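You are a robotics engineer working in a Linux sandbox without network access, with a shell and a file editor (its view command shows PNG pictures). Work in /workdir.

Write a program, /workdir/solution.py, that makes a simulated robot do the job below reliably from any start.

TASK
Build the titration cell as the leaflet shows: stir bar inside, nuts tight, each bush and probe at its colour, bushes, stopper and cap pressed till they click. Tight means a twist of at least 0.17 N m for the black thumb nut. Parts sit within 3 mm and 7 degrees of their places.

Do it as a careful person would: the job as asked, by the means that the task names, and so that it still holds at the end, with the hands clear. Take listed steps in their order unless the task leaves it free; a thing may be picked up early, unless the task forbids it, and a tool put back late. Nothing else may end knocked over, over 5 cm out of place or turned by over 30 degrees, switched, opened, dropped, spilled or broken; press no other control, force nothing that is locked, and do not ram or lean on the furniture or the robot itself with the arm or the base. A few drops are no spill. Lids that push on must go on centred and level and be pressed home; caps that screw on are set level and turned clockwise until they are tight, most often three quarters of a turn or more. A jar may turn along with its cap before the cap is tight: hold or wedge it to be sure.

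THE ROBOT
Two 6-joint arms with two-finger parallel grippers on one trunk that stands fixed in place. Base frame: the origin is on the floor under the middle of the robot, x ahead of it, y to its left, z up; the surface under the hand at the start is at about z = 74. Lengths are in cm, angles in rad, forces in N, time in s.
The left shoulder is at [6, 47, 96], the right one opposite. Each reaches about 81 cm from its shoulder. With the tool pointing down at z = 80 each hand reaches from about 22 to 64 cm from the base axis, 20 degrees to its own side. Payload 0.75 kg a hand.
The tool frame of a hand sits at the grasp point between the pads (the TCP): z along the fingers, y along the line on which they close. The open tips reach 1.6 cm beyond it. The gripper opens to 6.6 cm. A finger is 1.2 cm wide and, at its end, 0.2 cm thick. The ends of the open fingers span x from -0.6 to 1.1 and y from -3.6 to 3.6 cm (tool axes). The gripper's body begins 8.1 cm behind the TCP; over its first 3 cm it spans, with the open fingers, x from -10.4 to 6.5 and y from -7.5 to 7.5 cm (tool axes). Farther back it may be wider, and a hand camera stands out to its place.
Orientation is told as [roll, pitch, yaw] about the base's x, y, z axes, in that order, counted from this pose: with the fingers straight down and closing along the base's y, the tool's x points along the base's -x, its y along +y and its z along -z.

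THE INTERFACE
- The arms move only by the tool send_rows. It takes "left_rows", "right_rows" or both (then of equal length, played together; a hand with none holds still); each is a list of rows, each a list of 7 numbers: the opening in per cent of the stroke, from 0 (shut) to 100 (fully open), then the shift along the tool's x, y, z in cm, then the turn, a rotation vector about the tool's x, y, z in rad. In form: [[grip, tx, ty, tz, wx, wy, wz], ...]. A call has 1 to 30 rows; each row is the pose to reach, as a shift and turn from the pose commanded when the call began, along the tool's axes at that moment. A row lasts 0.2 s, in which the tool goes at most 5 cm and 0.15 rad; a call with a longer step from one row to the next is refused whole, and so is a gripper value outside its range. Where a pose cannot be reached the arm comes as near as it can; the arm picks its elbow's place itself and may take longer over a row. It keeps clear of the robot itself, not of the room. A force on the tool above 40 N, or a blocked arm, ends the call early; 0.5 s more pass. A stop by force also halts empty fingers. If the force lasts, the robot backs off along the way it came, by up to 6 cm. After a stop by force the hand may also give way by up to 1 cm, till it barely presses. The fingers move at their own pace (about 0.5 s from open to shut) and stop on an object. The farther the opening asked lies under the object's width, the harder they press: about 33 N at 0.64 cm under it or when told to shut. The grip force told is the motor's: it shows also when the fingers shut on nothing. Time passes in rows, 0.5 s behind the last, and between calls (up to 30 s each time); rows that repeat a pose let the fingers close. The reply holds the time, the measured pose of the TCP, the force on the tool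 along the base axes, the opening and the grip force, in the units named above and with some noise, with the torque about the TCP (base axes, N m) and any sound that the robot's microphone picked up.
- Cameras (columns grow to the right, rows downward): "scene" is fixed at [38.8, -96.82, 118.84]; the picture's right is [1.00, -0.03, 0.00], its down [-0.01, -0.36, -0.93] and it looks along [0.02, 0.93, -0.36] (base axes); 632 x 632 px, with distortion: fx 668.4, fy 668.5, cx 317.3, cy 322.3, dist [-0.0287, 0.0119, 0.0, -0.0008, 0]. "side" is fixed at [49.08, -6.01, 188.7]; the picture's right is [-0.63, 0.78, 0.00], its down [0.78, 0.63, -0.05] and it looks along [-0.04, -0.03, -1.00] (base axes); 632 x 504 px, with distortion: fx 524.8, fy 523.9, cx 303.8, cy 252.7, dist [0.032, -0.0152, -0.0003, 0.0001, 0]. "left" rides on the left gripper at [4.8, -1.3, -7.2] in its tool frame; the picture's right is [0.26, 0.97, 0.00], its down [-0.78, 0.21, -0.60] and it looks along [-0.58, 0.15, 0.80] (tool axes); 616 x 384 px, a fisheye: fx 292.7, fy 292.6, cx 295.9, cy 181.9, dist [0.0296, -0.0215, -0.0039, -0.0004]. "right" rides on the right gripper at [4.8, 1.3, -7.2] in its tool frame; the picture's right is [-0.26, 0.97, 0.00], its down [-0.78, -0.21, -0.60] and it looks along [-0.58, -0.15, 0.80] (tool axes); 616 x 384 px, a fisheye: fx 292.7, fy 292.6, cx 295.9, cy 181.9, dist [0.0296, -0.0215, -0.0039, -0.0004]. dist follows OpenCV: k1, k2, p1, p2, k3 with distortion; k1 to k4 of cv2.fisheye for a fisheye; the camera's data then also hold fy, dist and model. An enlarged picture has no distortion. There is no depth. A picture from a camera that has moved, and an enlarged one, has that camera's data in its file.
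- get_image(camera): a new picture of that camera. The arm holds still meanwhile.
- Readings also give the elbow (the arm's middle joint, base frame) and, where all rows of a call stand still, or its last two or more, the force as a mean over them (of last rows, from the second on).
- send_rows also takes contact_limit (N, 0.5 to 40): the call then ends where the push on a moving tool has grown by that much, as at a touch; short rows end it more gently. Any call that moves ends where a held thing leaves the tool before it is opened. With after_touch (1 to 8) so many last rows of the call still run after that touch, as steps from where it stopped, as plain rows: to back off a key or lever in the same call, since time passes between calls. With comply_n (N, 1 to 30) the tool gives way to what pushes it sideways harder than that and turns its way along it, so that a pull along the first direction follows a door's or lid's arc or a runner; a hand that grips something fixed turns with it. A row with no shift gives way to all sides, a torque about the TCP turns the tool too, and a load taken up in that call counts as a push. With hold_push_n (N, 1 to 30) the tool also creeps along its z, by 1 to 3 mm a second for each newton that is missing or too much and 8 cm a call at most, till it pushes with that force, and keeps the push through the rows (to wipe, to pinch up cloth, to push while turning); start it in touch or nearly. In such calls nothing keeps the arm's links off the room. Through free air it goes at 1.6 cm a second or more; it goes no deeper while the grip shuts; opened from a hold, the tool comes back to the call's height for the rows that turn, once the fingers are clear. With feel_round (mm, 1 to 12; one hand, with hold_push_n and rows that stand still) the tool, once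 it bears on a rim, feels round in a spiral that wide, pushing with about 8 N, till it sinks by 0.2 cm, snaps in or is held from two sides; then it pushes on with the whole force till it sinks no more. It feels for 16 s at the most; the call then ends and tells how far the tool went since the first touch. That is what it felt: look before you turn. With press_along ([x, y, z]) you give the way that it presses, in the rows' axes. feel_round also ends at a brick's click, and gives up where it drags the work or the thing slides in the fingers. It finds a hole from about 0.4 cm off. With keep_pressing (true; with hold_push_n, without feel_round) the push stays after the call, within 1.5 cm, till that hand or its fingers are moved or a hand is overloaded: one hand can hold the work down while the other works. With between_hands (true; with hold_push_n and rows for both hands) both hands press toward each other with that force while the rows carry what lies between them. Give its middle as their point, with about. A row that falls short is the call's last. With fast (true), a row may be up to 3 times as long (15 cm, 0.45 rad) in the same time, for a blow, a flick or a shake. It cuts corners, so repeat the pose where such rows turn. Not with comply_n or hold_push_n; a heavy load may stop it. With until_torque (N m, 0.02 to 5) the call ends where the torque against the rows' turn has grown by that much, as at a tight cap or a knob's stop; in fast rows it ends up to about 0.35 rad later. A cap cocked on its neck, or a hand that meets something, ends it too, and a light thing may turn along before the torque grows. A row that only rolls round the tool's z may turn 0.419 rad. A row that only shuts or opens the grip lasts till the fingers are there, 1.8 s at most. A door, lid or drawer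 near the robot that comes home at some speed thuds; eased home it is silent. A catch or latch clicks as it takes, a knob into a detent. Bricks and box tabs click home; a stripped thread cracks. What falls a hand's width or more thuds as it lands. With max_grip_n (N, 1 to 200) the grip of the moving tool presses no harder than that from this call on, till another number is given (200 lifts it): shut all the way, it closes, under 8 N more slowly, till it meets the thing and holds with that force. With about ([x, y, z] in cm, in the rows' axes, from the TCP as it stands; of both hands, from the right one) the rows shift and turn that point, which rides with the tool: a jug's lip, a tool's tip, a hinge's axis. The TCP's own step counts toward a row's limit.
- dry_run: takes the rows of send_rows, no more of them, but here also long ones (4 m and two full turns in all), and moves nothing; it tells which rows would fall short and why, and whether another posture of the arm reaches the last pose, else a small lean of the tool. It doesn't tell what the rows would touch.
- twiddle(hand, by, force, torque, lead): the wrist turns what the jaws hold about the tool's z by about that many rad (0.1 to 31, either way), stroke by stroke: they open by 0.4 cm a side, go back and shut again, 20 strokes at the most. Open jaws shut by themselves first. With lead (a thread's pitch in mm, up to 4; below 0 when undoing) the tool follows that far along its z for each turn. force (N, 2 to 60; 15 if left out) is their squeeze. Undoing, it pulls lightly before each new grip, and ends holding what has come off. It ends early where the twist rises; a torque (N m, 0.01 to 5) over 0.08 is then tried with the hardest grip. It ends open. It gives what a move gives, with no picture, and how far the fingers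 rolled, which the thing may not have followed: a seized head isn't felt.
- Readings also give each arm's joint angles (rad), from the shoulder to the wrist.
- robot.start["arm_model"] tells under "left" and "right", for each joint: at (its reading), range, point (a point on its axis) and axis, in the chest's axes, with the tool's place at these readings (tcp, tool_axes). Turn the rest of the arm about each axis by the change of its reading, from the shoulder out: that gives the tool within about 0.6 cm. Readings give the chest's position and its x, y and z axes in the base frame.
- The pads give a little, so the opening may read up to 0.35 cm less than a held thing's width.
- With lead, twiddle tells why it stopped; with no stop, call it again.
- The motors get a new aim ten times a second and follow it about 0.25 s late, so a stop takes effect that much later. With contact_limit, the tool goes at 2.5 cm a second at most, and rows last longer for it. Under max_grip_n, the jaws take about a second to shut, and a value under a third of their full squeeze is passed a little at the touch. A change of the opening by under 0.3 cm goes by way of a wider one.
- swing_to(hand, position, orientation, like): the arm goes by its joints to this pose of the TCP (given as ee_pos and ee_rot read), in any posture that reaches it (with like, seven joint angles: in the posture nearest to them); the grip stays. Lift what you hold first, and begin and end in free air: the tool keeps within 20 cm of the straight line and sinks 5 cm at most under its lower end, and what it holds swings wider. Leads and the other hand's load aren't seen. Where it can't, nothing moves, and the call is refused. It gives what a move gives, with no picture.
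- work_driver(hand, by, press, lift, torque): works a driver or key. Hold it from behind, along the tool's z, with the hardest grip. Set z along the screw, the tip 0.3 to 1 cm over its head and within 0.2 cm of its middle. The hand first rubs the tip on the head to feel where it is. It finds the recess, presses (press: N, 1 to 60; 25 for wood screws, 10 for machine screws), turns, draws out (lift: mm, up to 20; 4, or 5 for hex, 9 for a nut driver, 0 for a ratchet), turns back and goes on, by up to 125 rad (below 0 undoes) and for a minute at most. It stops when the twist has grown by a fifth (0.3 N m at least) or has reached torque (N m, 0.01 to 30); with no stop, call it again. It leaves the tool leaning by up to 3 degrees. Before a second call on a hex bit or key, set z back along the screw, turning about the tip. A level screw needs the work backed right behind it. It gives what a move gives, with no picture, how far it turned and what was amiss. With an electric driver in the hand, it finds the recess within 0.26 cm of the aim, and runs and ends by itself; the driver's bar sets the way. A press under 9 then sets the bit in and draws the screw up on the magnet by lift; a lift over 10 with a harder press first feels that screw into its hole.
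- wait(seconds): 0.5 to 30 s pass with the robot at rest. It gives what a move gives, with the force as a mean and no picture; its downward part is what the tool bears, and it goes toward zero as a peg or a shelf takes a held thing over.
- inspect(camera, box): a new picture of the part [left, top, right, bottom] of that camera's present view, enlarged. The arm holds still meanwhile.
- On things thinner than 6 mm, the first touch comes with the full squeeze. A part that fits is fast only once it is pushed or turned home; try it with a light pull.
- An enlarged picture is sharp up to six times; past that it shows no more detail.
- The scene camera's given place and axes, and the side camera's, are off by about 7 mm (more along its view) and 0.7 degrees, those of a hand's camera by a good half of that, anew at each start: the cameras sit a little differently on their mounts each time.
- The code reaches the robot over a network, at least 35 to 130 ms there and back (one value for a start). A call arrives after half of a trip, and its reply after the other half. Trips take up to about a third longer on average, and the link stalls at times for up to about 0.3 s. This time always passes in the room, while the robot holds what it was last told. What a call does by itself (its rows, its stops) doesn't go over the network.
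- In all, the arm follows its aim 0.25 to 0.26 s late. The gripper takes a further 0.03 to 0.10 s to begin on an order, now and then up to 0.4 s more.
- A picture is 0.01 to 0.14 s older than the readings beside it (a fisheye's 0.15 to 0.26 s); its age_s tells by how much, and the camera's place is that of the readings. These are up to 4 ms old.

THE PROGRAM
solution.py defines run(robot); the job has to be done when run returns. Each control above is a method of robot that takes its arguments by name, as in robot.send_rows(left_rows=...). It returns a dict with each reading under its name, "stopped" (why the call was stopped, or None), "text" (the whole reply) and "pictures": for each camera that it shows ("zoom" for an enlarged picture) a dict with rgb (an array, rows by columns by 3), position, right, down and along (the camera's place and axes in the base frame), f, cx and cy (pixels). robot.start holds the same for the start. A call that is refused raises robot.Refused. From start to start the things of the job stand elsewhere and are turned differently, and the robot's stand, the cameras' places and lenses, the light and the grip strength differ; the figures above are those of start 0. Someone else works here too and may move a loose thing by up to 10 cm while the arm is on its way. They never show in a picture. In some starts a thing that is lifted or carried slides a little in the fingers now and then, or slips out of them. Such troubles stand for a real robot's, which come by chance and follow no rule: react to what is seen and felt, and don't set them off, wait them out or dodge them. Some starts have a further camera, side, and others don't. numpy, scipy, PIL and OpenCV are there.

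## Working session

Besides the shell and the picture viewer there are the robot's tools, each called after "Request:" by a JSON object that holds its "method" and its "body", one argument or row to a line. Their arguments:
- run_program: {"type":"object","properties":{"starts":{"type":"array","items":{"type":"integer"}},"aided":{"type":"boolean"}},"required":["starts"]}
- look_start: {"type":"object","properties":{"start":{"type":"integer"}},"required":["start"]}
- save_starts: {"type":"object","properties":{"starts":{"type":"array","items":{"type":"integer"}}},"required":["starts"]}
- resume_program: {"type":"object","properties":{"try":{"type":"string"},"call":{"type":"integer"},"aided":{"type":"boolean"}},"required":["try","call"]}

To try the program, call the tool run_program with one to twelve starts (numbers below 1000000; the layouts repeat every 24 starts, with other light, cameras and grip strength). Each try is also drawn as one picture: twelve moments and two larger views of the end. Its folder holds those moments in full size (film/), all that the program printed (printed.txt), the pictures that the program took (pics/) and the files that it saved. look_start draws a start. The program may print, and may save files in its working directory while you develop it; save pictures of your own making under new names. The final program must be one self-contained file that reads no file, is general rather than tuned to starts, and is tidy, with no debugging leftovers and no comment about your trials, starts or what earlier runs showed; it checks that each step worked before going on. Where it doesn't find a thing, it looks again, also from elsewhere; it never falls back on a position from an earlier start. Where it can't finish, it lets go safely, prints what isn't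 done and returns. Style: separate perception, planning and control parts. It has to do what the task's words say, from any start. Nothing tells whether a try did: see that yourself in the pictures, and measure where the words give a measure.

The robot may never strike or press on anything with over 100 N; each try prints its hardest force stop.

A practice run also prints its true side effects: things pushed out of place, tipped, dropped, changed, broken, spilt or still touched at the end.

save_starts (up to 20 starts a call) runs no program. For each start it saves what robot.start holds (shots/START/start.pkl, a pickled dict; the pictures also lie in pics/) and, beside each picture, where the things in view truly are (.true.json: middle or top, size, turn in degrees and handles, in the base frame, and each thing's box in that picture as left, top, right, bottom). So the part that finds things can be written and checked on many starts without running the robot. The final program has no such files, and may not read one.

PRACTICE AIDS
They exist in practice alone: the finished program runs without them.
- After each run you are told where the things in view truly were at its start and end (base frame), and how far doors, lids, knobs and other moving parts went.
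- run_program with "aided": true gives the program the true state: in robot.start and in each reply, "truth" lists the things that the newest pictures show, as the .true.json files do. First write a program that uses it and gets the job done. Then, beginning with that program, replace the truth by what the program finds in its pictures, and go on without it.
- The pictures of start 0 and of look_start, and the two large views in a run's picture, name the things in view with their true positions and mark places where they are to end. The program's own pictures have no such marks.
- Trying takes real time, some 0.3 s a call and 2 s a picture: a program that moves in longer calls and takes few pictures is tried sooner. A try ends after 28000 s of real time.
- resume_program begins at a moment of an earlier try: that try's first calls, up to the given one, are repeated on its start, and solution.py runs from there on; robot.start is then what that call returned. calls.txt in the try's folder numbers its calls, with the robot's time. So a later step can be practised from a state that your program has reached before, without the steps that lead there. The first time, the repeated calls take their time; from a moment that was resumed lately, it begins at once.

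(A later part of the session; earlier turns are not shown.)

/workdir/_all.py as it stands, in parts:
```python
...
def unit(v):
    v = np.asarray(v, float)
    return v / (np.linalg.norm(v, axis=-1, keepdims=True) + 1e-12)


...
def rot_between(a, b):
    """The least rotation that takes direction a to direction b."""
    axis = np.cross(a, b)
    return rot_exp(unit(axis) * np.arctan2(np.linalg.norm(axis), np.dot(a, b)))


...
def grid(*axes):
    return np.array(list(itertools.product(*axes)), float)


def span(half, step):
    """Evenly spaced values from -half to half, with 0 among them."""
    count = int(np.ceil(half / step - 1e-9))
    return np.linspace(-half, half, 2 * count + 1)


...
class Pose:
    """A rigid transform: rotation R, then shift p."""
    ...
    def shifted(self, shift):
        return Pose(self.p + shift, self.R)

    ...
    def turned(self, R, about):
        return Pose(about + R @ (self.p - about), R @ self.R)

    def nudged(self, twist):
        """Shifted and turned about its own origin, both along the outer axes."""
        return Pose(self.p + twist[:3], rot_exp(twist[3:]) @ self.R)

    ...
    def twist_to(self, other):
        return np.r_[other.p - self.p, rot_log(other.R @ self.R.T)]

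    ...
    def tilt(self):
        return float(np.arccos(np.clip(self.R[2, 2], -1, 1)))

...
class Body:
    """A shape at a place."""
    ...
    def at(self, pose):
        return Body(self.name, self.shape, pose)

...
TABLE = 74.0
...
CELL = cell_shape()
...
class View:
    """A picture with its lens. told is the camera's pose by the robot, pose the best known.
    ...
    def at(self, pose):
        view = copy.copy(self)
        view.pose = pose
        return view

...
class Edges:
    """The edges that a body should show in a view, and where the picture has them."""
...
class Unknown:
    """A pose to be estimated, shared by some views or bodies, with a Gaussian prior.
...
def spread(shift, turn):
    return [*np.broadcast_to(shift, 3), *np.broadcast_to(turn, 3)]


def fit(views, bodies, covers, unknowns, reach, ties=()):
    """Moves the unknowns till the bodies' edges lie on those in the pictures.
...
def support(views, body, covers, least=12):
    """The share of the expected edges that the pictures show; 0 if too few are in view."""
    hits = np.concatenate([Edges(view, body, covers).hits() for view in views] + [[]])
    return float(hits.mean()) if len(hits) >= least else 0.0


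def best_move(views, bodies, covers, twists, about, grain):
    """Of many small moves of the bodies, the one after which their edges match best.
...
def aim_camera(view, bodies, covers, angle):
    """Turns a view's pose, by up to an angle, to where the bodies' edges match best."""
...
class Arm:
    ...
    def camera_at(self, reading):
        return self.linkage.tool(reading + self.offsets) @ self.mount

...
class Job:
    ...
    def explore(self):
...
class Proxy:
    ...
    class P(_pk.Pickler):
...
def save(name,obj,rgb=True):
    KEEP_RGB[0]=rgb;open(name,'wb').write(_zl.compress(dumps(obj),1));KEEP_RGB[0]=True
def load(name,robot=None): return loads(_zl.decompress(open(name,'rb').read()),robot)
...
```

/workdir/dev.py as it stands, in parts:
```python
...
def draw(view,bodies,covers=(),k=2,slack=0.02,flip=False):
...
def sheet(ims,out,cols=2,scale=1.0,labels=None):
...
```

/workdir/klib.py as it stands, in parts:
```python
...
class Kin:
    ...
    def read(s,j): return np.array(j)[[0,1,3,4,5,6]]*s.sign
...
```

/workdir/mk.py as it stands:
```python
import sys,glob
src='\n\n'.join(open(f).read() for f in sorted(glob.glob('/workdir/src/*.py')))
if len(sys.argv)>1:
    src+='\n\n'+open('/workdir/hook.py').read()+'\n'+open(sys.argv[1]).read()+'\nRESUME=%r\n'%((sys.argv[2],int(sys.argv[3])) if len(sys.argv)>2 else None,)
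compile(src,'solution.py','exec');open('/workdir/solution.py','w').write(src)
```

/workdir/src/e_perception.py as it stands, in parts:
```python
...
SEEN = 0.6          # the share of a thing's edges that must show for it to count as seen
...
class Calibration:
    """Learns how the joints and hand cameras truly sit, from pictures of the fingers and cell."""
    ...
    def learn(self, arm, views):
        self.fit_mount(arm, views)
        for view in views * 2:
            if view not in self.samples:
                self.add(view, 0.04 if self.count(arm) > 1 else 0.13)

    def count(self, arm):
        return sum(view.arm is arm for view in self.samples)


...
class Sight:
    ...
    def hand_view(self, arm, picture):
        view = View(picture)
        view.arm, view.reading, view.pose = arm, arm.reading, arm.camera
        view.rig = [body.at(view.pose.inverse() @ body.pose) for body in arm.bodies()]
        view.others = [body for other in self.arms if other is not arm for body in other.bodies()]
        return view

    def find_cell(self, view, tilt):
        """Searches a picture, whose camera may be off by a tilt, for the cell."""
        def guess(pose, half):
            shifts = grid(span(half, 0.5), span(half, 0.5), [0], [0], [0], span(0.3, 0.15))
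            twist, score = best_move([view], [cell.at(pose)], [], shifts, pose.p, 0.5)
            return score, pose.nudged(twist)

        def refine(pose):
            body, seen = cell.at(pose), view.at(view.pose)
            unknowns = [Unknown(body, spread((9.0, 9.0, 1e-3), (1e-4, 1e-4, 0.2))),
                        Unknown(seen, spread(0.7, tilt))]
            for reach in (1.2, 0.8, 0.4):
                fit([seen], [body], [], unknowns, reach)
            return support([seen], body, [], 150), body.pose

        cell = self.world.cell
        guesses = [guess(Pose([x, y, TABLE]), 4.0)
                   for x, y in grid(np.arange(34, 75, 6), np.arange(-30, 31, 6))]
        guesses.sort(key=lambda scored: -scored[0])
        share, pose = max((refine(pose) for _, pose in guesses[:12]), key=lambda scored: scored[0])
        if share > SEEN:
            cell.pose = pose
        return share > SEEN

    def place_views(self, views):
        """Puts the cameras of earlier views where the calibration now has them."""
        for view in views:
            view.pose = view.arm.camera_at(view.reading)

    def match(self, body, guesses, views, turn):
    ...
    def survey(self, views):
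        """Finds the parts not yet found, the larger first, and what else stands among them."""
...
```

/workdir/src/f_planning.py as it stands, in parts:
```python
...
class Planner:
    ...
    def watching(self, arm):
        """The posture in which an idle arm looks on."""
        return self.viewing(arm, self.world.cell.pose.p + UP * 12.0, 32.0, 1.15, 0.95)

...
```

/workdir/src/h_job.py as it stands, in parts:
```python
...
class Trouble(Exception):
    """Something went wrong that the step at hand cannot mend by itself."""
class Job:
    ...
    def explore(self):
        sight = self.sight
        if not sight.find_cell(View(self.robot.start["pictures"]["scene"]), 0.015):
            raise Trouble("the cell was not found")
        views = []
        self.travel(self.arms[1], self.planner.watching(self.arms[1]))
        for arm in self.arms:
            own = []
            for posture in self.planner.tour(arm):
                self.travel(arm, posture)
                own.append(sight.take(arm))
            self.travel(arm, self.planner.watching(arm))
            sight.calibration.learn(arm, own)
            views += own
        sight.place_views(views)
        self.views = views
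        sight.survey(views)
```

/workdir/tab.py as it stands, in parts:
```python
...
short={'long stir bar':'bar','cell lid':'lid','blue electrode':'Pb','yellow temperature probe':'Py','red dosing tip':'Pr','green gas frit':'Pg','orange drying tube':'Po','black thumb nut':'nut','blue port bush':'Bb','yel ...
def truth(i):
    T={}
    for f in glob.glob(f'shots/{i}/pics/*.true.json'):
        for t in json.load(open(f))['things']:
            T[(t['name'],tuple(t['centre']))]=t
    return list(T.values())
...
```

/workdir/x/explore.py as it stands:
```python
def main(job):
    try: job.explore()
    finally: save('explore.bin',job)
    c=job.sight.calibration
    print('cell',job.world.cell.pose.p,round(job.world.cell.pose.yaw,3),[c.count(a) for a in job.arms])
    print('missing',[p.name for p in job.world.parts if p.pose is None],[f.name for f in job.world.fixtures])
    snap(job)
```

View /workdir/v/a.png

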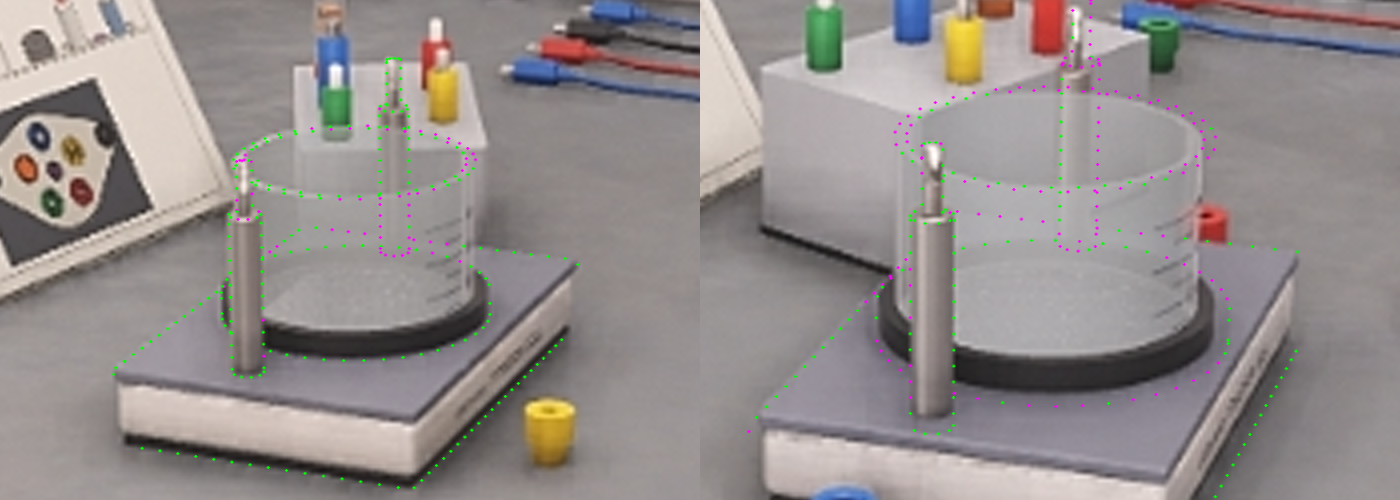

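```bash
cd /workdir; export OMP_NUM_THREADS=1; python3 - <<'E'
s=open('src/e_perception.py').read()
a=s.index('    def find_cell(');b=s.index('    def place_views(')
s=s[:a]+'''    def find_cell(self, view, tilt):
        """Searches a picture, whose camera may be off by a tilt, for the cell."""
        def guess(seen, pose, half):
            shifts = grid(span(half, 0.5), span(half, 0.5), [0], [0], [0], span(0.3, 0.15))
            twist, score = best_move([seen], [cell.at(pose)], [], shifts, pose.p, 0.5)
            return score, pose.nudged(twist)

        def refine(pose, farther):
            line = cell.at(pose).middle - view.pose.p
            shift = unit(line * [1, 1, 0]) * farther
            seen = view.at(view.pose.turned(rot_between(line, line + shift), view.pose.p))
            body = cell.at(guess(seen, pose.shifted(shift), 1.5)[1])
            unknowns = [Unknown(body, spread((9.0, 9.0, 1e-3), (1e-4, 1e-4, 0.2))),
                        Unknown(seen, spread(0.7, tilt), prior=view.pose)]
            for reach in (1.0, 0.4):
                fit([seen], [body], [], unknowns, reach)
            return support([seen], body, [], 150), body.pose

        cell = self.world.cell
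        guesses = [guess(view, Pose([x, y, TABLE]), 4.0)
                   for x, y in grid(np.arange(34, 75, 8), np.arange(-28, 29, 8))]
        guesses.sort(key=lambda scored: -scored[0])
        share, pose = max((refine(pose, farther) for _, pose in guesses[:5] for farther in (-5, 0, 5)),
                          key=lambda scored: scored[0])
        if share > SEEN:
            cell.pose = pose
        return share

'''+s[b:]
open('src/e_perception.py','w').write(s)
E
cat > t9.py <<'E'
from dev import *
import time,_all
class R:
    Refused=Exception
_all.SEEN=0.3;C={}
for i in (list(range(24))+[24,25,48,77,100,1001,5002,77777])[int(sys.argv[1])::2]:
    R.start=pickle.load(open(f'shots/{i}/start.pkl','rb'));j=Job(R);t=time.time();v=View(R.start['pictures']['scene'])
    print(i,round(j.sight.find_cell(v,0.012),2),j.world.cell.pose.p[:2].round(1),round(j.world.cell.pose.yaw,2),end=' | ');C[i]=j.world.cell.pose.p
pickle.dump(C,open(f'cells{sys.argv[1]}.pkl','wb'));print(time.time()-t)
E
python3 t9.py 0 & (sleep 1; python3 t9.py 1); wait
```

```text
1 0.8 [56.9 -5.4] -0.0 | 3 0.74 [48.  -4.9] -0.01 | 5 0.75 [58.5  1.3] 0.01 | 7 0.86 [49.2 -0.5] -0.01 | 9 0.79 [53.4  0.1] 0.01 | 11 0.82 [ 47.8 -10. ] -0.0 | 13 0.79 [48.5  0.3] -0.01 | 15 0.55 [47.1 14. ] -0.0 | 17 0.88 [46.4 -4.9] -0.0 | 19 0.76 [ 46.7 -11.2] -0.02 | 21 0.8 [46.5  0.4] 0.01 | 23 0.8 [43.9  0.1] -0.01 | 25 0.89 [58.2 -4.9] -0.0 | 77 0.77 [57.3  0.9] 0.01 | 1001 0.89 [47.2 -4.3] 0.01 | 77777 0.85 [47.9 -6. ] -0.01 | 5.406060695648193
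0 0.74 [48.7  0.5] -0.01 | 2 0.74 [52.5 -4.9] 0.0 | 4 0.93 [52.  -5.8] -0.0 | 6 0.89 [48.  -9.3] -0.01 | 8 0.73 [ 46.8 -10.9] -0.01 | 10 0.82 [ 48.2 -11.6] -0.01 | 12 0.85 [53.7  1.1] 0.01 | 14 0.86 [ 53.2 -10.9] -0.01 | 16 0.82 [ 53.2 -10.4] -0.0 | 18 0.93 [42.7 -9.9] -0.0 | 20 0.83 [52.  -5.5] -0.0 | 22 0.52 [47.3  1.4] -0.08 | 24 0.68 [49.9  0.6] -0.01 | 48 0.85 [46.2  0.5] 0.01 | 100 0.86 [53.5 -6.1] -0.01 | 5002 0.74 [47.9 -9.8] -0.0 | 5.703827619552612
```

```bash
cd /workdir; export OMP_NUM_THREADS=1; cat > t9.py <<'E'
from dev import *
import tab
for i,x,ys in ((15,48,(0,5,10)),(22,48,(0,))):
  S=pickle.load(open(f'shots/{i}/start.pkl','rb'))
  for y in ys:
    v=View(S['pictures']['scene']);c=Body('cell',CELL,Pose([x,y,74]));t=v.pose
    aim_camera(v,[c],[],0.04);u=Unknown(v,spread(1.5,0.02))
    for r in(1,0.4): fit([v],[c],[],[u],r)
    print(i,y,support([v],c,[]),t.twist_to(v.pose)*[1,1,1,57,57,57])
  print([(t['name'][:9],t['centre'][:2]) for t in tab.truth(i)])
E
python3 t9.py
```

```text
15 0 0.1870748299319728 [-0.4  -0.02 -0.41 -1.5  -0.59  1.35]
15 5 0.3583617747440273 [ 0.8  -3.27 -1.1  -1.97  0.34 -0.44]
15 10 0.6040955631399317 [-0.21  0.1   0.31 -0.69  0.19 -0.13]
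[('long stir', [29.9, 24.1]), ('cell lid', [54.3, 36.6]), ('blue elec', [59.3, -9.1]), ('yellow te', [55.7, -4.8]), ('red dosin', [53.7, -9.3]), ('green gas', [61.3, -4.5]), ('orange dr', [57.3, -13.6]), ('black thu', [27.5, 40.2]), ('black thu', [29.6, 32.7]), ('blue port', [50.6, 22.4]), ('yellow po', [37.8, 28.7]), ('red port ', [46.3, -5.4]), ('green por', [54.2, -29.7]), ('orange po', [31.9, 12.3]), ('orange dr', [39.5, -19.8]), ('purple st', [36.4, -2.6])]
22 0 0.7133105802047781 [ 1.28 -0.87 -0.85  0.31 -0.12 -0.41]
[('long stir', [35.3, 14.6]), ('cell lid', [57.0, 30.9]), ('blue elec', [55.4, -23.8]), ('yellow te', [49.8, -23.0]), ('red dosin', [51.4, -27.7]), ('green gas', [53.8, -19.0]), ('orange dr', [56.9, -28.5]), ('black thu', [35.8, 23.9]), ('black thu', [31.7, 30.0]), ('blue port', [30.5, 17.9]), ('yellow po', [42.9, 24.7]), ('red port ', [42.5, -13.4]), ('green por', [41.4, -19.8]), ('orange po', [33.2, 7.1]), ('orange dr', [40.7, -29.0]), ('purple st', [31.5, -10.8])]
```

```bash
cd /workdir; export OMP_NUM_THREADS=1; python3 - <<'E'
s=open('src/e_perception.py').read()
s=s.replace('''        share, pose = max((refine(pose, farther) for _, pose in guesses[:5] for farther in (-5, 0, 5)),
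                          key=lambda scored: scored[0])
        if share > SEEN:
            cell.pose = pose
        return share
''','''        return max((refine(pose, farther) for _, pose in guesses[:5] for farther in (-5, 0, 5)),
                   key=lambda scored: scored[0])
''').replace('''    def find_cell(self, view, tilt):
        """Searches a picture, whose camera may be off by a tilt, for the cell."""''','''    def find_cell(self, view, tilt):
        """The support and pose of what looks most like the cell; the camera may be off by tilt."""''')
open('src/e_perception.py','w').write(s)
s=open('src/h_job.py').read()
s=s.replace('''        if not sight.find_cell(View(self.robot.start["pictures"]["scene"]), 0.015):
            raise Trouble("the cell was not found")
''','''        share, self.world.cell.pose = sight.find_cell(View(self.robot.start["pictures"]["scene"]), 0.012)
        print("cell", share, self.world.cell.pose.p)
''')
open('src/h_job.py','w').write(s)
s=open('src/f_planning.py').read()
s=s.replace("UP * 12.0, 32.0, 1.15, 0.95","UP * 12.0, 35.0, 1.15, 0.95")
open('src/f_planning.py','w').write(s)
E
python3 mk.py x/explore.py; (for k in $(seq 12); do sleep 20; top -b -n1 | head -14 | tail -8; free -m | head -2; done > top.log 2>&1 &)
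```

```text
(no output)
```

Request:
{"method": "run_program", "body": {
  "starts": [0,1,2,15,18,22],
  "aided": true
}}

```text
start 0: the program ran to its end; ended at 71 s after 60 calls; force stops 0; side effects: none; picture: runs/009_start0/film.png
truly, at the start (base frame, cm): long stir bar middle [27.4, 15.9, 74.5], turned 41.0 degrees; cell lid middle [54.6, 26.5, 75.5], turned -7.0 degrees; blue electrode middle [53.4, -27.3, 79.8], turned -107.0 degrees; yellow temperature probe middle [49.4, -23.4, 79.4], turned -107.0 degrees; red dosing tip middle [47.9, -28.2, 79.6], turned -107.0 degrees; green gas frit middle [54.9, -22.5, 79.4], turned -107.0 degrees; orange drying tube middle [51.9, -32.1, 81.3], turned -107.0 degrees; black thumb nut middle [34.1, 28.2, 74.7], turned -102.0 degrees; black thumb nut middle [31.6, 21.1, 74.7], turned 143.0 degrees; blue port bush middle [36.2, 17.4, 75.1], turned -122.0 degrees; yellow port bush middle [49.1, 15.7, 75.1], turned -141.0 degrees; red port bush middle [46.8, -13.2, 75.1], turned 161.0 degrees; green port bush middle [59.0, -39.7, 75.1], turned -51.0 degrees; orange port bush middle [33.2, 4.5, 75.1], turned -75.0 degrees; orange drying tube cap middle [39.1, -24.1, 74.6], turned 71.0 degrees; purple stopper middle [37.3, -9.4, 75.5], turned 72.0 degrees
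truly, at the end (base frame, cm): long stir bar middle [27.4, 15.9, 74.5], turned 41.0 degrees; cell lid middle [54.6, 26.5, 75.5], turned -7.0 degrees; blue electrode middle [53.4, -27.3, 79.8], turned -107.0 degrees; yellow temperature probe middle [49.4, -23.4, 79.4], turned -107.0 degrees; red dosing tip middle [47.9, -28.2, 79.6], turned -107.0 degrees; green gas frit middle [54.9, -22.5, 79.4], turned -107.0 degrees; orange drying tube middle [51.9, -32.1, 81.3], turned -107.0 degrees; black thumb nut middle [34.1, 28.2, 74.7], turned -102.0 degrees; black thumb nut middle [31.6, 21.1, 74.7], turned 143.0 degrees; blue port bush middle [36.2, 17.4, 75.1], turned -122.0 degrees; yellow port bush middle [49.1, 15.7, 75.1], turned -141.0 degrees; red port bush middle [46.8, -13.2, 75.1], turned 161.0 degrees; green port bush middle [59.0, -39.7, 75.1], turned -51.0 degrees; orange port bush middle [33.2, 4.5, 75.1], turned -75.0 degrees; orange drying tube cap middle [39.1, -24.1, 74.6], turned 71.0 degrees; purple stopper middle [37.3, -9.4, 75.5], turned 72.0 degrees
cell 0.7394366197183099 [48.72  0.57 74.  ]
cell [48.72  0.57 74.  ] -0.007 [0, 0]
missing ['stir bar', 'lid', 'left thumb nut', 'right thumb nut', 'blue bush', 'orange bush', 'green bush', 'red bush', 'yellow bush', 'stopper', 'blue probe', 'yellow probe', 'green probe', 'red probe', 'orange probe', 'cap'] []
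[60] t=99 cpu=18

start 1: the program ran to its end; ended at 70 s after 60 calls; force stops 0; side effects: none; picture: runs/009_start1/film.png
truly, at the start (base frame, cm): long stir bar middle [40.1, 7.7, 74.5], turned -5.0 degrees; cell lid middle [62.0, 27.3, 75.5], turned -108.0 degrees; blue electrode middle [66.1, -21.7, 79.8], turned -65.0 degrees; yellow temperature probe middle [60.5, -21.6, 79.4], turned -65.0 degrees; red dosing tip middle [62.6, -26.1, 79.6], turned -65.0 degrees; green gas frit middle [64.0, -17.2, 79.4], turned -65.0 degrees; orange drying tube middle [68.2, -26.3, 81.3], turned -65.0 degrees; black thumb nut middle [46.0, 22.6, 74.7], turned 32.0 degrees; black thumb nut middle [40.5, 17.8, 74.7], turned -144.0 degrees; blue port bush middle [40.1, 24.0, 75.1], turned 85.0 degrees; yellow port bush middle [47.7, -0.4, 75.1], turned -121.0 degrees; red port bush middle [41.2, -16.4, 75.1], turned 69.0 degrees; green port bush middle [46.1, -32.3, 75.1], turned 150.0 degrees; orange port bush middle [46.3, 12.5, 75.1], turned 7.0 degrees; orange drying tube cap middle [40.2, -33.6, 74.6], turned -70.0 degrees; purple stopper middle [39.8, -7.9, 75.5], turned -158.0 degrees
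truly, at the end (base frame, cm): long stir bar middle [40.1, 7.7, 74.5], turned -5.0 degrees; cell lid middle [62.0, 27.3, 75.5], turned -108.0 degrees; blue electrode middle [66.1, -21.7, 79.8], turned -65.0 degrees; yellow temperature probe middle [60.5, -21.6, 79.4], turned -65.0 degrees; red dosing tip middle [62.6, -26.1, 79.6], turned -65.0 degrees; green gas frit middle [64.0, -17.2, 79.4], turned -65.0 degrees; orange drying tube middle [68.2, -26.3, 81.3], turned -65.0 degrees; black thumb nut middle [46.0, 22.6, 74.7], turned 32.0 degrees; black thumb nut middle [40.5, 17.8, 74.7], turned -144.0 degrees; blue port bush middle [40.1, 24.0, 75.1], turned 85.0 degrees; yellow port bush middle [47.7, -0.4, 75.1], turned -121.0 degrees; red port bush middle [41.2, -16.4, 75.1], turned 69.0 degrees; green port bush middle [46.1, -32.3, 75.1], turned 150.0 degrees; orange port bush middle [46.3, 12.5, 75.1], turned 7.0 degrees; orange drying tube cap middle [40.2, -33.6, 74.6], turned -70.0 degrees; purple stopper middle [39.8, -7.9, 75.5], turned -158.0 degrees
cell 0.8075601374570447 [56.88 -5.41 74.  ]
cell [56.88 -5.41 74.  ] -0.004 [0, 0]
missing ['stir bar', 'lid', 'left thumb nut', 'right thumb nut', 'blue bush', 'orange bush', 'green bush', 'red bush', 'yellow bush', 'stopper', 'blue probe', 'yellow probe', 'green probe', 'red probe', 'orange probe', 'cap'] []
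[60] t=100 cpu=18

start 2: the program ran to its end; ended at 71 s after 60 calls; force stops 0; side effects: none; picture: runs/009_start2/film.png
truly, at the start (base frame, cm): long stir bar middle [41.6, -7.5, 74.5], turned -49.0 degrees; cell lid middle [63.1, 16.3, 75.5], turned 89.0 degrees; blue electrode middle [63.1, -24.2, 79.8], turned -122.0 degrees; yellow temperature probe middle [60.2, -19.5, 79.4], turned -122.0 degrees; red dosing tip middle [57.5, -23.7, 79.6], turned -122.0 degrees; green gas frit middle [65.7, -20.0, 79.4], turned -122.0 degrees; orange drying tube middle [60.5, -28.5, 81.3], turned -122.0 degrees; black thumb nut middle [34.4, 22.6, 74.7], turned 132.0 degrees; black thumb nut middle [38.7, 10.5, 74.7], turned 145.0 degrees; blue port bush middle [46.5, 21.1, 75.1], turned 108.0 degrees; yellow port bush middle [44.6, 10.4, 75.1], turned 136.0 degrees; red port bush middle [41.1, -16.2, 75.1], turned -6.0 degrees; green port bush middle [49.0, -24.7, 75.1], turned -84.0 degrees; orange port bush middle [39.6, 3.6, 75.1], turned 149.0 degrees; orange drying tube cap middle [46.1, -29.0, 74.6], turned 64.0 degrees; purple stopper middle [48.9, -18.4, 75.5], turned 54.0 degrees
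truly, at the end (base frame, cm): long stir bar middle [41.6, -7.5, 74.5], turned -49.0 degrees; cell lid middle [63.1, 16.3, 75.5], turned 89.0 degrees; blue electrode middle [63.1, -24.2, 79.8], turned -122.0 degrees; yellow temperature probe middle [60.2, -19.5, 79.4], turned -122.0 degrees; red dosing tip middle [57.5, -23.7, 79.6], turned -122.0 degrees; green gas frit middle [65.7, -20.0, 79.4], turned -122.0 degrees; orange drying tube middle [60.5, -28.5, 81.3], turned -122.0 degrees; black thumb nut middle [34.4, 22.6, 74.7], turned 132.0 degrees; black thumb nut middle [38.7, 10.5, 74.7], turned 145.0 degrees; blue port bush middle [46.5, 21.1, 75.1], turned 108.0 degrees; yellow port bush middle [44.6, 10.4, 75.1], turned 136.0 degrees; red port bush middle [41.1, -16.2, 75.1], turned -6.0 degrees; green port bush middle [49.0, -24.7, 75.1], turned -84.0 degrees; orange port bush middle [39.6, 3.6, 75.1], turned 149.0 degrees; orange drying tube cap middle [46.1, -29.0, 74.6], turned 64.0 degrees; purple stopper middle [48.9, -18.4, 75.5], turned 54.0 degrees
cell 0.7346938775510204 [52.53 -4.91 74.  ]
cell [52.53 -4.91 74.  ] 0.003 [0, 0]
missing ['stir bar', 'lid', 'left thumb nut', 'right thumb nut', 'blue bush', 'orange bush', 'green bush', 'red bush', 'yellow bush', 'stopper', 'blue probe', 'yellow probe', 'green probe', 'red probe', 'orange probe', 'cap'] []
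[60] t=87 cpu=16

start 15: the program ran to its end; ended at 66 s after 60 calls; force stops 0; side effects: none; picture: runs/009_start15/film.png
truly, at the start (base frame, cm): long stir bar middle [29.9, 24.1, 74.5], turned -106.0 degrees; cell lid middle [54.3, 36.6, 75.5], turned 107.0 degrees; blue electrode middle [59.3, -9.1, 79.8], turned -114.0 degrees; yellow temperature probe middle [55.7, -4.8, 79.4], turned -114.0 degrees; red dosing tip middle [53.7, -9.3, 79.6], turned -114.0 degrees; green gas frit middle [61.3, -4.5, 79.4], turned -114.0 degrees; orange drying tube middle [57.3, -13.6, 81.3], turned -114.0 degrees; black thumb nut middle [27.5, 40.2, 74.7], turned 49.0 degrees; black thumb nut middle [29.6, 32.7, 74.7], turned -34.0 degrees; blue port bush middle [50.6, 22.4, 75.1], turned -87.0 degrees; yellow port bush middle [37.8, 28.7, 75.1], turned 76.0 degrees; red port bush middle [46.3, -5.4, 75.1], turned -15.0 degrees; green port bush middle [54.2, -29.7, 75.1], turned 41.0 degrees; orange port bush middle [31.9, 12.3, 75.1], turned 23.0 degrees; orange drying tube cap middle [39.5, -19.8, 74.6], turned 74.0 degrees; purple stopper middle [36.4, -2.6, 75.5], turned -84.0 degrees
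truly, at the end (base frame, cm): long stir bar middle [29.9, 24.1, 74.5], turned -106.0 degrees; cell lid middle [54.3, 36.6, 75.5], turned 107.0 degrees; blue electrode middle [59.3, -9.1, 79.8], turned -114.0 degrees; yellow temperature probe middle [55.7, -4.8, 79.4], turned -114.0 degrees; red dosing tip middle [53.7, -9.3, 79.6], turned -114.0 degrees; green gas frit middle [61.3, -4.5, 79.4], turned -114.0 degrees; orange drying tube middle [57.3, -13.6, 81.3], turned -114.0 degrees; black thumb nut middle [27.5, 40.2, 74.7], turned 49.0 degrees; black thumb nut middle [29.6, 32.7, 74.7], turned -34.0 degrees; blue port bush middle [50.6, 22.4, 75.1], turned -87.0 degrees; yellow port bush middle [37.8, 28.7, 75.1], turned 76.0 degrees; red port bush middle [46.3, -5.4, 75.1], turned -15.0 degrees; green port bush middle [54.2, -29.7, 75.1], turned 41.0 degrees; orange port bush middle [31.9, 12.3, 75.1], turned 23.0 degrees; orange drying tube cap middle [39.5, -19.8, 74.6], turned 74.0 degrees; purple stopper middle [36.4, -2.6, 75.5], turned -84.0 degrees
cell 0.5510204081632653 [47.03 14.05 74.  ]
cell [47.03 14.05 74.  ] -0.002 [0, 0]
missing ['stir bar', 'lid', 'left thumb nut', 'right thumb nut', 'blue bush', 'orange bush', 'green bush', 'red bush', 'yellow bush', 'stopper', 'blue probe', 'yellow probe', 'green probe', 'red probe', 'orange probe', 'cap'] []
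[60] t=84 cpu=16

start 18: the program ran to its end; ended at 72 s after 60 calls; force stops 0; side effects: none; picture: runs/009_start18/film.png
truly, at the start (base frame, cm): long stir bar middle [29.5, -7.5, 74.5], turned -95.0 degrees; cell lid middle [52.7, 19.6, 75.5], turned 17.0 degrees; blue electrode middle [50.5, -37.9, 79.8], turned -109.0 degrees; yellow temperature probe middle [46.6, -33.9, 79.4], turned -109.0 degrees; red dosing tip middle [44.9, -38.7, 79.6], turned -109.0 degrees; green gas frit middle [52.1, -33.2, 79.4], turned -109.0 degrees; orange drying tube middle [48.8, -42.6, 81.3], turned -109.0 degrees; black thumb nut middle [26.0, 13.9, 74.7], turned 165.0 degrees; black thumb nut middle [29.4, 4.8, 74.7], turned 104.0 degrees; blue port bush middle [39.5, 19.6, 75.1], turned 163.0 degrees; yellow port bush middle [43.6, 2.9, 75.1], turned 7.0 degrees; red port bush middle [42.8, -23.4, 75.1], turned 98.0 degrees; green port bush middle [30.2, -38.6, 75.1], turned 110.0 degrees; orange port bush middle [29.1, -2.3, 75.1], turned -176.0 degrees; orange drying tube cap middle [28.0, -46.9, 74.6], turned 134.0 degrees; purple stopper middle [30.7, -34.0, 75.5], turned 121.0 degrees
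truly, at the end (base frame, cm): long stir bar middle [29.5, -7.5, 74.5], turned -95.0 degrees; cell lid middle [52.7, 19.6, 75.5], turned 17.0 degrees; blue electrode middle [50.5, -37.9, 79.8], turned -109.0 degrees; yellow temperature probe middle [46.6, -33.9, 79.4], turned -109.0 degrees; red dosing tip middle [44.9, -38.7, 79.6], turned -109.0 degrees; green gas frit middle [52.1, -33.2, 79.4], turned -109.0 degrees; orange drying tube middle [48.8, -42.6, 81.3], turned -109.0 degrees; black thumb nut middle [26.0, 13.9, 74.7], turned 165.0 degrees; black thumb nut middle [29.4, 4.8, 74.7], turned 104.0 degrees; blue port bush middle [39.5, 19.6, 75.1], turned 163.0 degrees; yellow port bush middle [43.6, 2.9, 75.1], turned 7.0 degrees; red port bush middle [42.8, -23.4, 75.1], turned 98.0 degrees; green port bush middle [30.2, -38.6, 75.1], turned 110.0 degrees; orange port bush middle [29.1, -2.3, 75.1], turned -176.0 degrees; orange drying tube cap middle [28.0, -46.9, 74.6], turned 134.0 degrees; purple stopper middle [30.7, -34.0, 75.5], turned 121.0 degrees
cell 0.9319727891156463 [42.63 -9.99 74.  ]
cell [42.63 -9.99 74.  ] -0.001 [0, 0]
missing ['stir bar', 'lid', 'left thumb nut', 'right thumb nut', 'blue bush', 'orange bush', 'green bush', 'red bush', 'yellow bush', 'stopper', 'blue probe', 'yellow probe', 'green probe', 'red probe', 'orange probe', 'cap'] []
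[60] t=99 cpu=18

start 22: the program ran to its end; ended at 69 s after 60 calls; force stops 0; side effects: none; picture: runs/009_start22/film.png
truly, at the start (base frame, cm): long stir bar middle [35.3, 14.6, 74.5], turned -53.0 degrees; cell lid middle [57.0, 30.9, 75.5], turned -58.0 degrees; blue electrode middle [55.4, -23.8, 79.8], turned -72.0 degrees; yellow temperature probe middle [49.8, -23.0, 79.4], turned -72.0 degrees; red dosing tip middle [51.4, -27.7, 79.6], turned -72.0 degrees; green gas frit middle [53.8, -19.0, 79.4], turned -72.0 degrees; orange drying tube middle [56.9, -28.5, 81.3], turned -72.0 degrees; black thumb nut middle [35.8, 23.9, 74.7], turned 144.0 degrees; black thumb nut middle [31.7, 30.0, 74.7], turned 17.0 degrees; blue port bush middle [30.5, 17.9, 75.1], turned 160.0 degrees; yellow port bush middle [42.9, 24.7, 75.1], turned -61.0 degrees; red port bush middle [42.5, -13.4, 75.1], turned 44.0 degrees; green port bush middle [41.4, -19.8, 75.1], turned 95.0 degrees; orange port bush middle [33.2, 7.1, 75.1], turned -79.0 degrees; orange drying tube cap middle [40.7, -29.0, 74.6], turned -47.0 degrees; purple stopper middle [31.5, -10.8, 75.5], turned 163.0 degrees
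truly, at the end (base frame, cm): long stir bar middle [35.3, 14.6, 74.5], turned -53.0 degrees; cell lid middle [57.0, 30.9, 75.5], turned -58.0 degrees; blue electrode middle [55.4, -23.8, 79.8], turned -72.0 degrees; yellow temperature probe middle [49.8, -23.0, 79.4], turned -72.0 degrees; red dosing tip middle [51.4, -27.7, 79.6], turned -72.0 degrees; green gas frit middle [53.8, -19.0, 79.4], turned -72.0 degrees; orange drying tube middle [56.9, -28.5, 81.3], turned -72.0 degrees; black thumb nut middle [35.8, 23.9, 74.7], turned 144.0 degrees; black thumb nut middle [31.7, 30.0, 74.7], turned 17.0 degrees; blue port bush middle [30.5, 17.9, 75.1], turned 160.0 degrees; yellow port bush middle [42.9, 24.7, 75.1], turned -61.0 degrees; red port bush middle [42.5, -13.4, 75.1], turned 44.0 degrees; green port bush middle [41.4, -19.8, 75.1], turned 95.0 degrees; orange port bush middle [33.2, 7.1, 75.1], turned -79.0 degrees; orange drying tube cap middle [40.7, -29.0, 74.6], turned -47.0 degrees; purple stopper middle [31.5, -10.8, 75.5], turned 163.0 degrees
cell 0.7235494880546075 [47.38  1.26 74.  ]
cell [47.38  1.26 74.  ] 0.01 [0, 0]
missing ['stir bar', 'lid', 'left thumb nut', 'right thumb nut', 'blue bush', 'orange bush', 'green bush', 'red bush', 'yellow bush', 'stopper', 'blue probe', 'yellow probe', 'green probe', 'red probe', 'orange probe', 'cap'] []
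[60] t=100 cpu=18
```

```bash
cd /workdir; export OMP_NUM_THREADS=1; head -24 top.log; sed -i 's/view.rig = \[body.at(view.pose.inverse() @ body.pose) for body in arm.bodies()\]/view.rig = [arm.bodies()[0].at(arm.mount.inverse())]/' src/e_perception.py
cat > t10.py <<'E'
from dev import *
import tab,time
def relearn(f):
    j=load(f);j.sight.calibration=c=Calibration(j.arms,j.world.cell)
    for p in j.world.parts: p.pose=None
    j.world.fixtures=[]
    for a in j.arms:
        a.offsets=np.zeros(6);a.mount=a.told_mount
        own=[v for v in j.views if v.arm is a]
        for v in own: v.rig=v.rig[:1]
        c.learn(a,own)
    j.sight.place_views(j.views);return j
if __name__=='__main__':
  for f in sys.argv[1:]:
    t=time.time();j=relearn(f'runs/{f}/explore.bin');c=j.sight.calibration
    print(f,'cell',j.world.cell.pose.p,round(j.world.cell.pose.yaw,3),[c.count(a) for a in j.arms],round(time.time()-t,1))
    for a in j.arms:
        E=np.array([a.camera_at(v.reading).twist_to(j.world.cell.pose@c.samples[v][0]) for v in c.samples if v.arm is a]).reshape(-1,6)*[1,1,1,57,57,57]
        print('  ',(a.offsets*1e3).round(),a.told_mount.twist_to(a.mount)*[1,1,1,57,57,57],'fingerfit',c.mounts[a][0].twist_to(a.mount)[:3],'res',np.sqrt((E**2).mean(0)))
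    t=time.time();j.sight.survey(j.views);T=tab.truth(int(f.split('start')[1]));P=np.array([x['centre'] for x in T]);out=[]
    for p in j.world.parts:
        if p.pose is None: out.append(p.name+' MISSING');continue
        k=np.argmin(np.linalg.norm(P-p.middle,axis=1));d=p.middle-P[k]
        out.append(f"{tab.short[T[k]['name']]}({d[0]:.1f},{d[1]:.1f})")
    print('  ',' '.join(out),[(x.name,x.pose.p[:2].round(1).tolist()) for x in j.world.fixtures],round(time.time()-t,1))
    save(f'v/{f}.bin',j)
E
python3 t10.py 009_start0 009_start1 009_start2 > a.log & python3 t10.py 009_start15 009_start18 009_start22; wait; cat a.log
```

```text
  PID USER      PR  NI    VIRT    RES    SHR S  %CPU  %MEM     TIME+ COMMAND
    1 root      10 -10   65064  12444   9636 S   0.0   0.3   0:06.17 process_a+
    2 root      20   0       0      0      0 S   0.0   0.0   0:00.00 kthreadd
    3 root      20   0       0      0      0 S   0.0   0.0   0:00.00 pool_work+
    4 root       0 -20       0      0      0 I   0.0   0.0   0:00.00 kworker/R+
    5 root       0 -20       0      0      0 I   0.0   0.0   0:00.00 kworker/R+
    6 root       0 -20       0      0      0 I   0.0   0.0   0:00.00 kworker/R+
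    7 root       0 -20       0      0      0 I   0.0   0.0   0:00.00 kworker/R+
               total        used        free      shared  buff/cache   available
Mem:            3991         281        3635          13         291        3710
  PID USER      PR  NI    VIRT    RES    SHR S  %CPU  %MEM     TIME+ COMMAND
 1168 agent     20   0  493652 110380  48504 R  51.1   2.7   0:03.84 python3.13
 1183 agent     20   0  500452 117044  48568 R  51.1   2.9   0:02.65 python3.13
 1158 agent     20   0  493040 110296  48972 R  46.4   2.7   0:05.43 python3.13
 1174 agent     20   0  503820 119044  48508 R  46.4   2.9   0:03.13 python3.13
  568 root      20   0   20936  15220   5544 S   4.6   0.4   0:12.58 python3.13
    1 root      10 -10   68256  14900   9636 S   0.0   0.4   0:06.35 process_a+
    2 root      20   0       0      0      0 S   0.0   0.0   0:00.00 kthreadd
               total        used        free      shared  buff/cache   available
Mem:            3991         602        3310          13         295        3389
  PID USER      PR  NI    VIRT    RES    SHR S  %CPU  %MEM     TIME+ COMMAND
  568 root      20   0   20936  15220   5544 S   4.9   0.4   0:12.77 python3.13
  960 root      20   0       0      0      0 I   4.9   0.0   0:01.33 kdamond.0
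 1171 agent     20   0   18972  15244   8732 S   4.9   0.4   0:00.16 python3.13
009_start15 cell [48.06  9.62 74.  ] -0.01 [6, 9] 9.7
   [ -9.  -4.  -0.   2. -19. -57.] [ 0.26 -0.66  0.24 -0.06  0.15  0.22] fingerfit [-0.02 -0.06 -0.01] res [0.28 0.12 0.14 0.09 0.07 0.43]
   [-18.  -3.   3.  26.  23.  -0.] [-0.35  0.15  0.4   0.21 -0.18 -0.13] fingerfit [0.   0.05 0.02] res [0.17 0.08 0.55 0.5  0.22 0.16]
   bar(0.2,-0.3) lid MISSING nut(0.2,-0.2) nut(0.3,-0.2) Bb(0.3,-0.4) Bo(0.0,-0.2) Bg(-0.3,-0.4) Br(-0.1,-0.3) By(0.3,-0.2) stop(-0.2,-0.2) blue probe MISSING yellow probe MISSING Pg(0.1,-0.4) red probe MISSING orange probe MISSING cap(-0.2,-0.2) [] 28.4
009_start18 cell [ 42.52 -10.08  74.  ] -0.006 [8, 8] 7.4
   [-22.   1.  -2.  46.   5. -48.] [-0.03 -0.24 -0.23 -0.24  0.25 -0.15] fingerfit [-0.03 -0.08  0.02] res [0.14 0.2  0.42 0.27 0.23 0.21]
   [  6.  -3.   3. -16.  21.  64.] [ 0.43  0.17 -0.16  0.08  0.21 -0.04] fingerfit [-0.02  0.06  0.01] res [0.12 0.12 0.18 0.2  0.13 0.16]
   Bb(-15.6,20.1) lid MISSING nut(-0.4,0.0) nut(-0.3,0.0) Bb(-0.4,-0.0) Bo(-0.4,0.0) Bg(-0.7,-0.1) Br(-0.6,-0.1) By(-0.5,-0.1) stop(-0.6,-0.2) blue probe MISSING yellow probe MISSING green probe MISSING red probe MISSING orange probe MISSING cap(-0.6,-0.1) [] 27.1
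009_start22 cell [47.77  0.05 74.  ] -0.002 [7, 8] 8.6
   [ 10.  -4.   1. -22.  17.  -5.] [-0.25  0.36 -0.47 -0.13 -0.63  0.55] fingerfit [0.04 0.   0.02] res [0.03 0.06 0.09 0.09 0.08 0.08]
   [-11.  -4.   2.  39.  12.  31.] [-0.21 -0.08  0.08 -0.21  0.13 -0.16] fingerfit [0.01 0.02 0.01] res [0.06 0.07 0.17 0.13 0.06 0.1 ]
   bar(-0.5,0.6) lid MISSING nut(-0.2,0.1) nut(-0.3,0.0) Bb(-0.3,0.1) Bo(-0.2,0.1) Bg(-0.2,0.1) Br(-0.3,0.1) By(-0.2,0.1) stop(-0.3,0.1) blue probe MISSING yellow probe MISSING green probe MISSING red probe MISSING Po(-0.1,0.0) cap(-0.2,0.0) [] 31.5
009_start0 cell [48.1   0.06 74.  ] -0.004 [8, 8] 8.7
   [  8.  -8.   5. -25.  -7. -28.] [-0.25 -0.16 -0.27  0.27 -0.55  0.12] fingerfit [0.04 0.   0.01] res [0.16 0.12 0.19 0.11 0.12 0.18]
   [-29. -10.   9.  76.   1.  44.] [ 0.96  0.13 -0.64 -0.32 -0.34 -0.02] fingerfit [ 0.03 -0.01  0.01] res [0.08 0.04 0.1  0.13 0.1  0.05]
   stir bar MISSING lid MISSING nut(0.0,-0.1) nut(0.1,0.0) Bb(0.1,0.1) Bo(-0.0,0.1) Bg(-0.1,0.1) Br(0.1,0.1) By(0.1,0.0) stop(0.1,0.1) blue probe MISSING yellow probe MISSING green probe MISSING red probe MISSING Po(-0.0,0.1) cap(0.1,0.1) [] 28.6
009_start1 cell [58.08 -4.86 74.  ] -0.0 [7, 8] 7.5
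   [ -2.  -2.   2.  14.   1. -12.] [-0.48  0.33 -0.31 -0.33 -0.06 -0.35] fingerfit [-0.   -0.06  0.01] res [0.08 0.07 0.06 0.08 0.13 0.14]
   [-12.   0.  -3.  39.  -2. -45.] [-0.4   0.44  0.08  0.22  0.   -0.3 ] fingerfit [-0.    0.07  0.03] res [0.04 0.04 0.08 0.1  0.08 0.12]
   bar(0.1,0.2) lid MISSING nut(-0.0,0.2) nut(-0.0,0.1) Bb(-0.0,0.2) Bo(0.0,0.2) Bg(0.0,0.1) Br(0.0,0.2) By(0.0,0.2) stop(0.1,0.1) blue probe MISSING yellow probe MISSING Pg(0.2,0.2) red probe MISSING orange probe MISSING cap(0.1,0.2) [] 27.7
009_start2 cell [53.12 -5.28 74.  ] -0.004 [8, 8] 8.4
   [ -0.  -4.   1. -16. -18.  13.] [ 0.24  0.11  0.27  0.01  0.43 -0.03] fingerfit [-0.01 -0.03 -0.  ] res [0.33 0.09 0.33 0.32 0.32 0.34]
   [  6.  -1.   2. -22.  -4.   9.] [ 0.14  0.43 -0.24 -0.05 -0.11  0.35] fingerfit [0.   0.09 0.03] res [0.1  0.1  0.15 0.15 0.1  0.12]
   nut(-0.0,22.0) lid MISSING nut(0.2,-0.1) nut(0.1,-0.1) Bb(0.2,-0.2) Bo(0.1,-0.1) Bg(0.0,-0.3) Br(0.1,-0.3) By(0.2,-0.2) stop(0.1,-0.3) Pb(0.2,-0.3) yellow probe MISSING green probe MISSING red probe MISSING orange probe MISSING cap(0.1,-0.3) [] 29.8
```

```bash
cd /workdir; export OMP_NUM_THREADS=1; cat > t11.py <<'E'
from dev import *
j=load(f'v/{sys.argv[1]}.bin');c=j.sight.calibration
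ims=[];L=[]
for k,v in enumerate(j.views):
    e=v.pose.twist_to(j.world.cell.pose@c.samples[v][0])[:3].round(2) if v in c.samples else None
    print(k,e,round(support([v.at(j.world.cell.pose@c.samples[v][0])],j.world.cell,[]),2) if v in c.samples else '',len(Edges(v,j.world.cell,[])))
    if k in map(int,sys.argv[2:]): ims.append(draw(v,j.world.bodies,j.world.bodies,k=1.3,flip=True));L.append(k)
sheet(ims,'v/a.png',2,1,L)
E
python3 t11.py 009_start2 0 3 6 8 12 15
```

```text
0 [-0.01  0.    0.1 ] 0.75 291
1 [ 0.03 -0.    0.04] 0.83 467
2 [0.02 0.15 0.11] 0.82 250
3 [-0.03 -0.05  0.02] 0.75 262
4 [-0.02  0.06  0.01] 0.86 260
5 [-0.04  0.04 -0.  ] 0.85 295
6 [ 0.84 -0.16 -0.67] 0.85 166
7 None  105
8 [ 0.38  0.06 -0.63] 0.76 303
9 [-0.1   0.08  0.08] 0.8 291
10 [-0.02  0.01 -0.01] 0.84 251
11 [-0.06  0.05 -0.01] 0.76 258
12 [-0.03  0.04  0.03] 0.85 268
13 [-0.02 -0.08  0.11] 0.84 254
14 [-0.   -0.02 -0.  ] 0.91 282
15 [ 0.22  0.25 -0.35] 0.88 388
16 None  0
17 [ 0.08 -0.07 -0.18] 0.78 298
```

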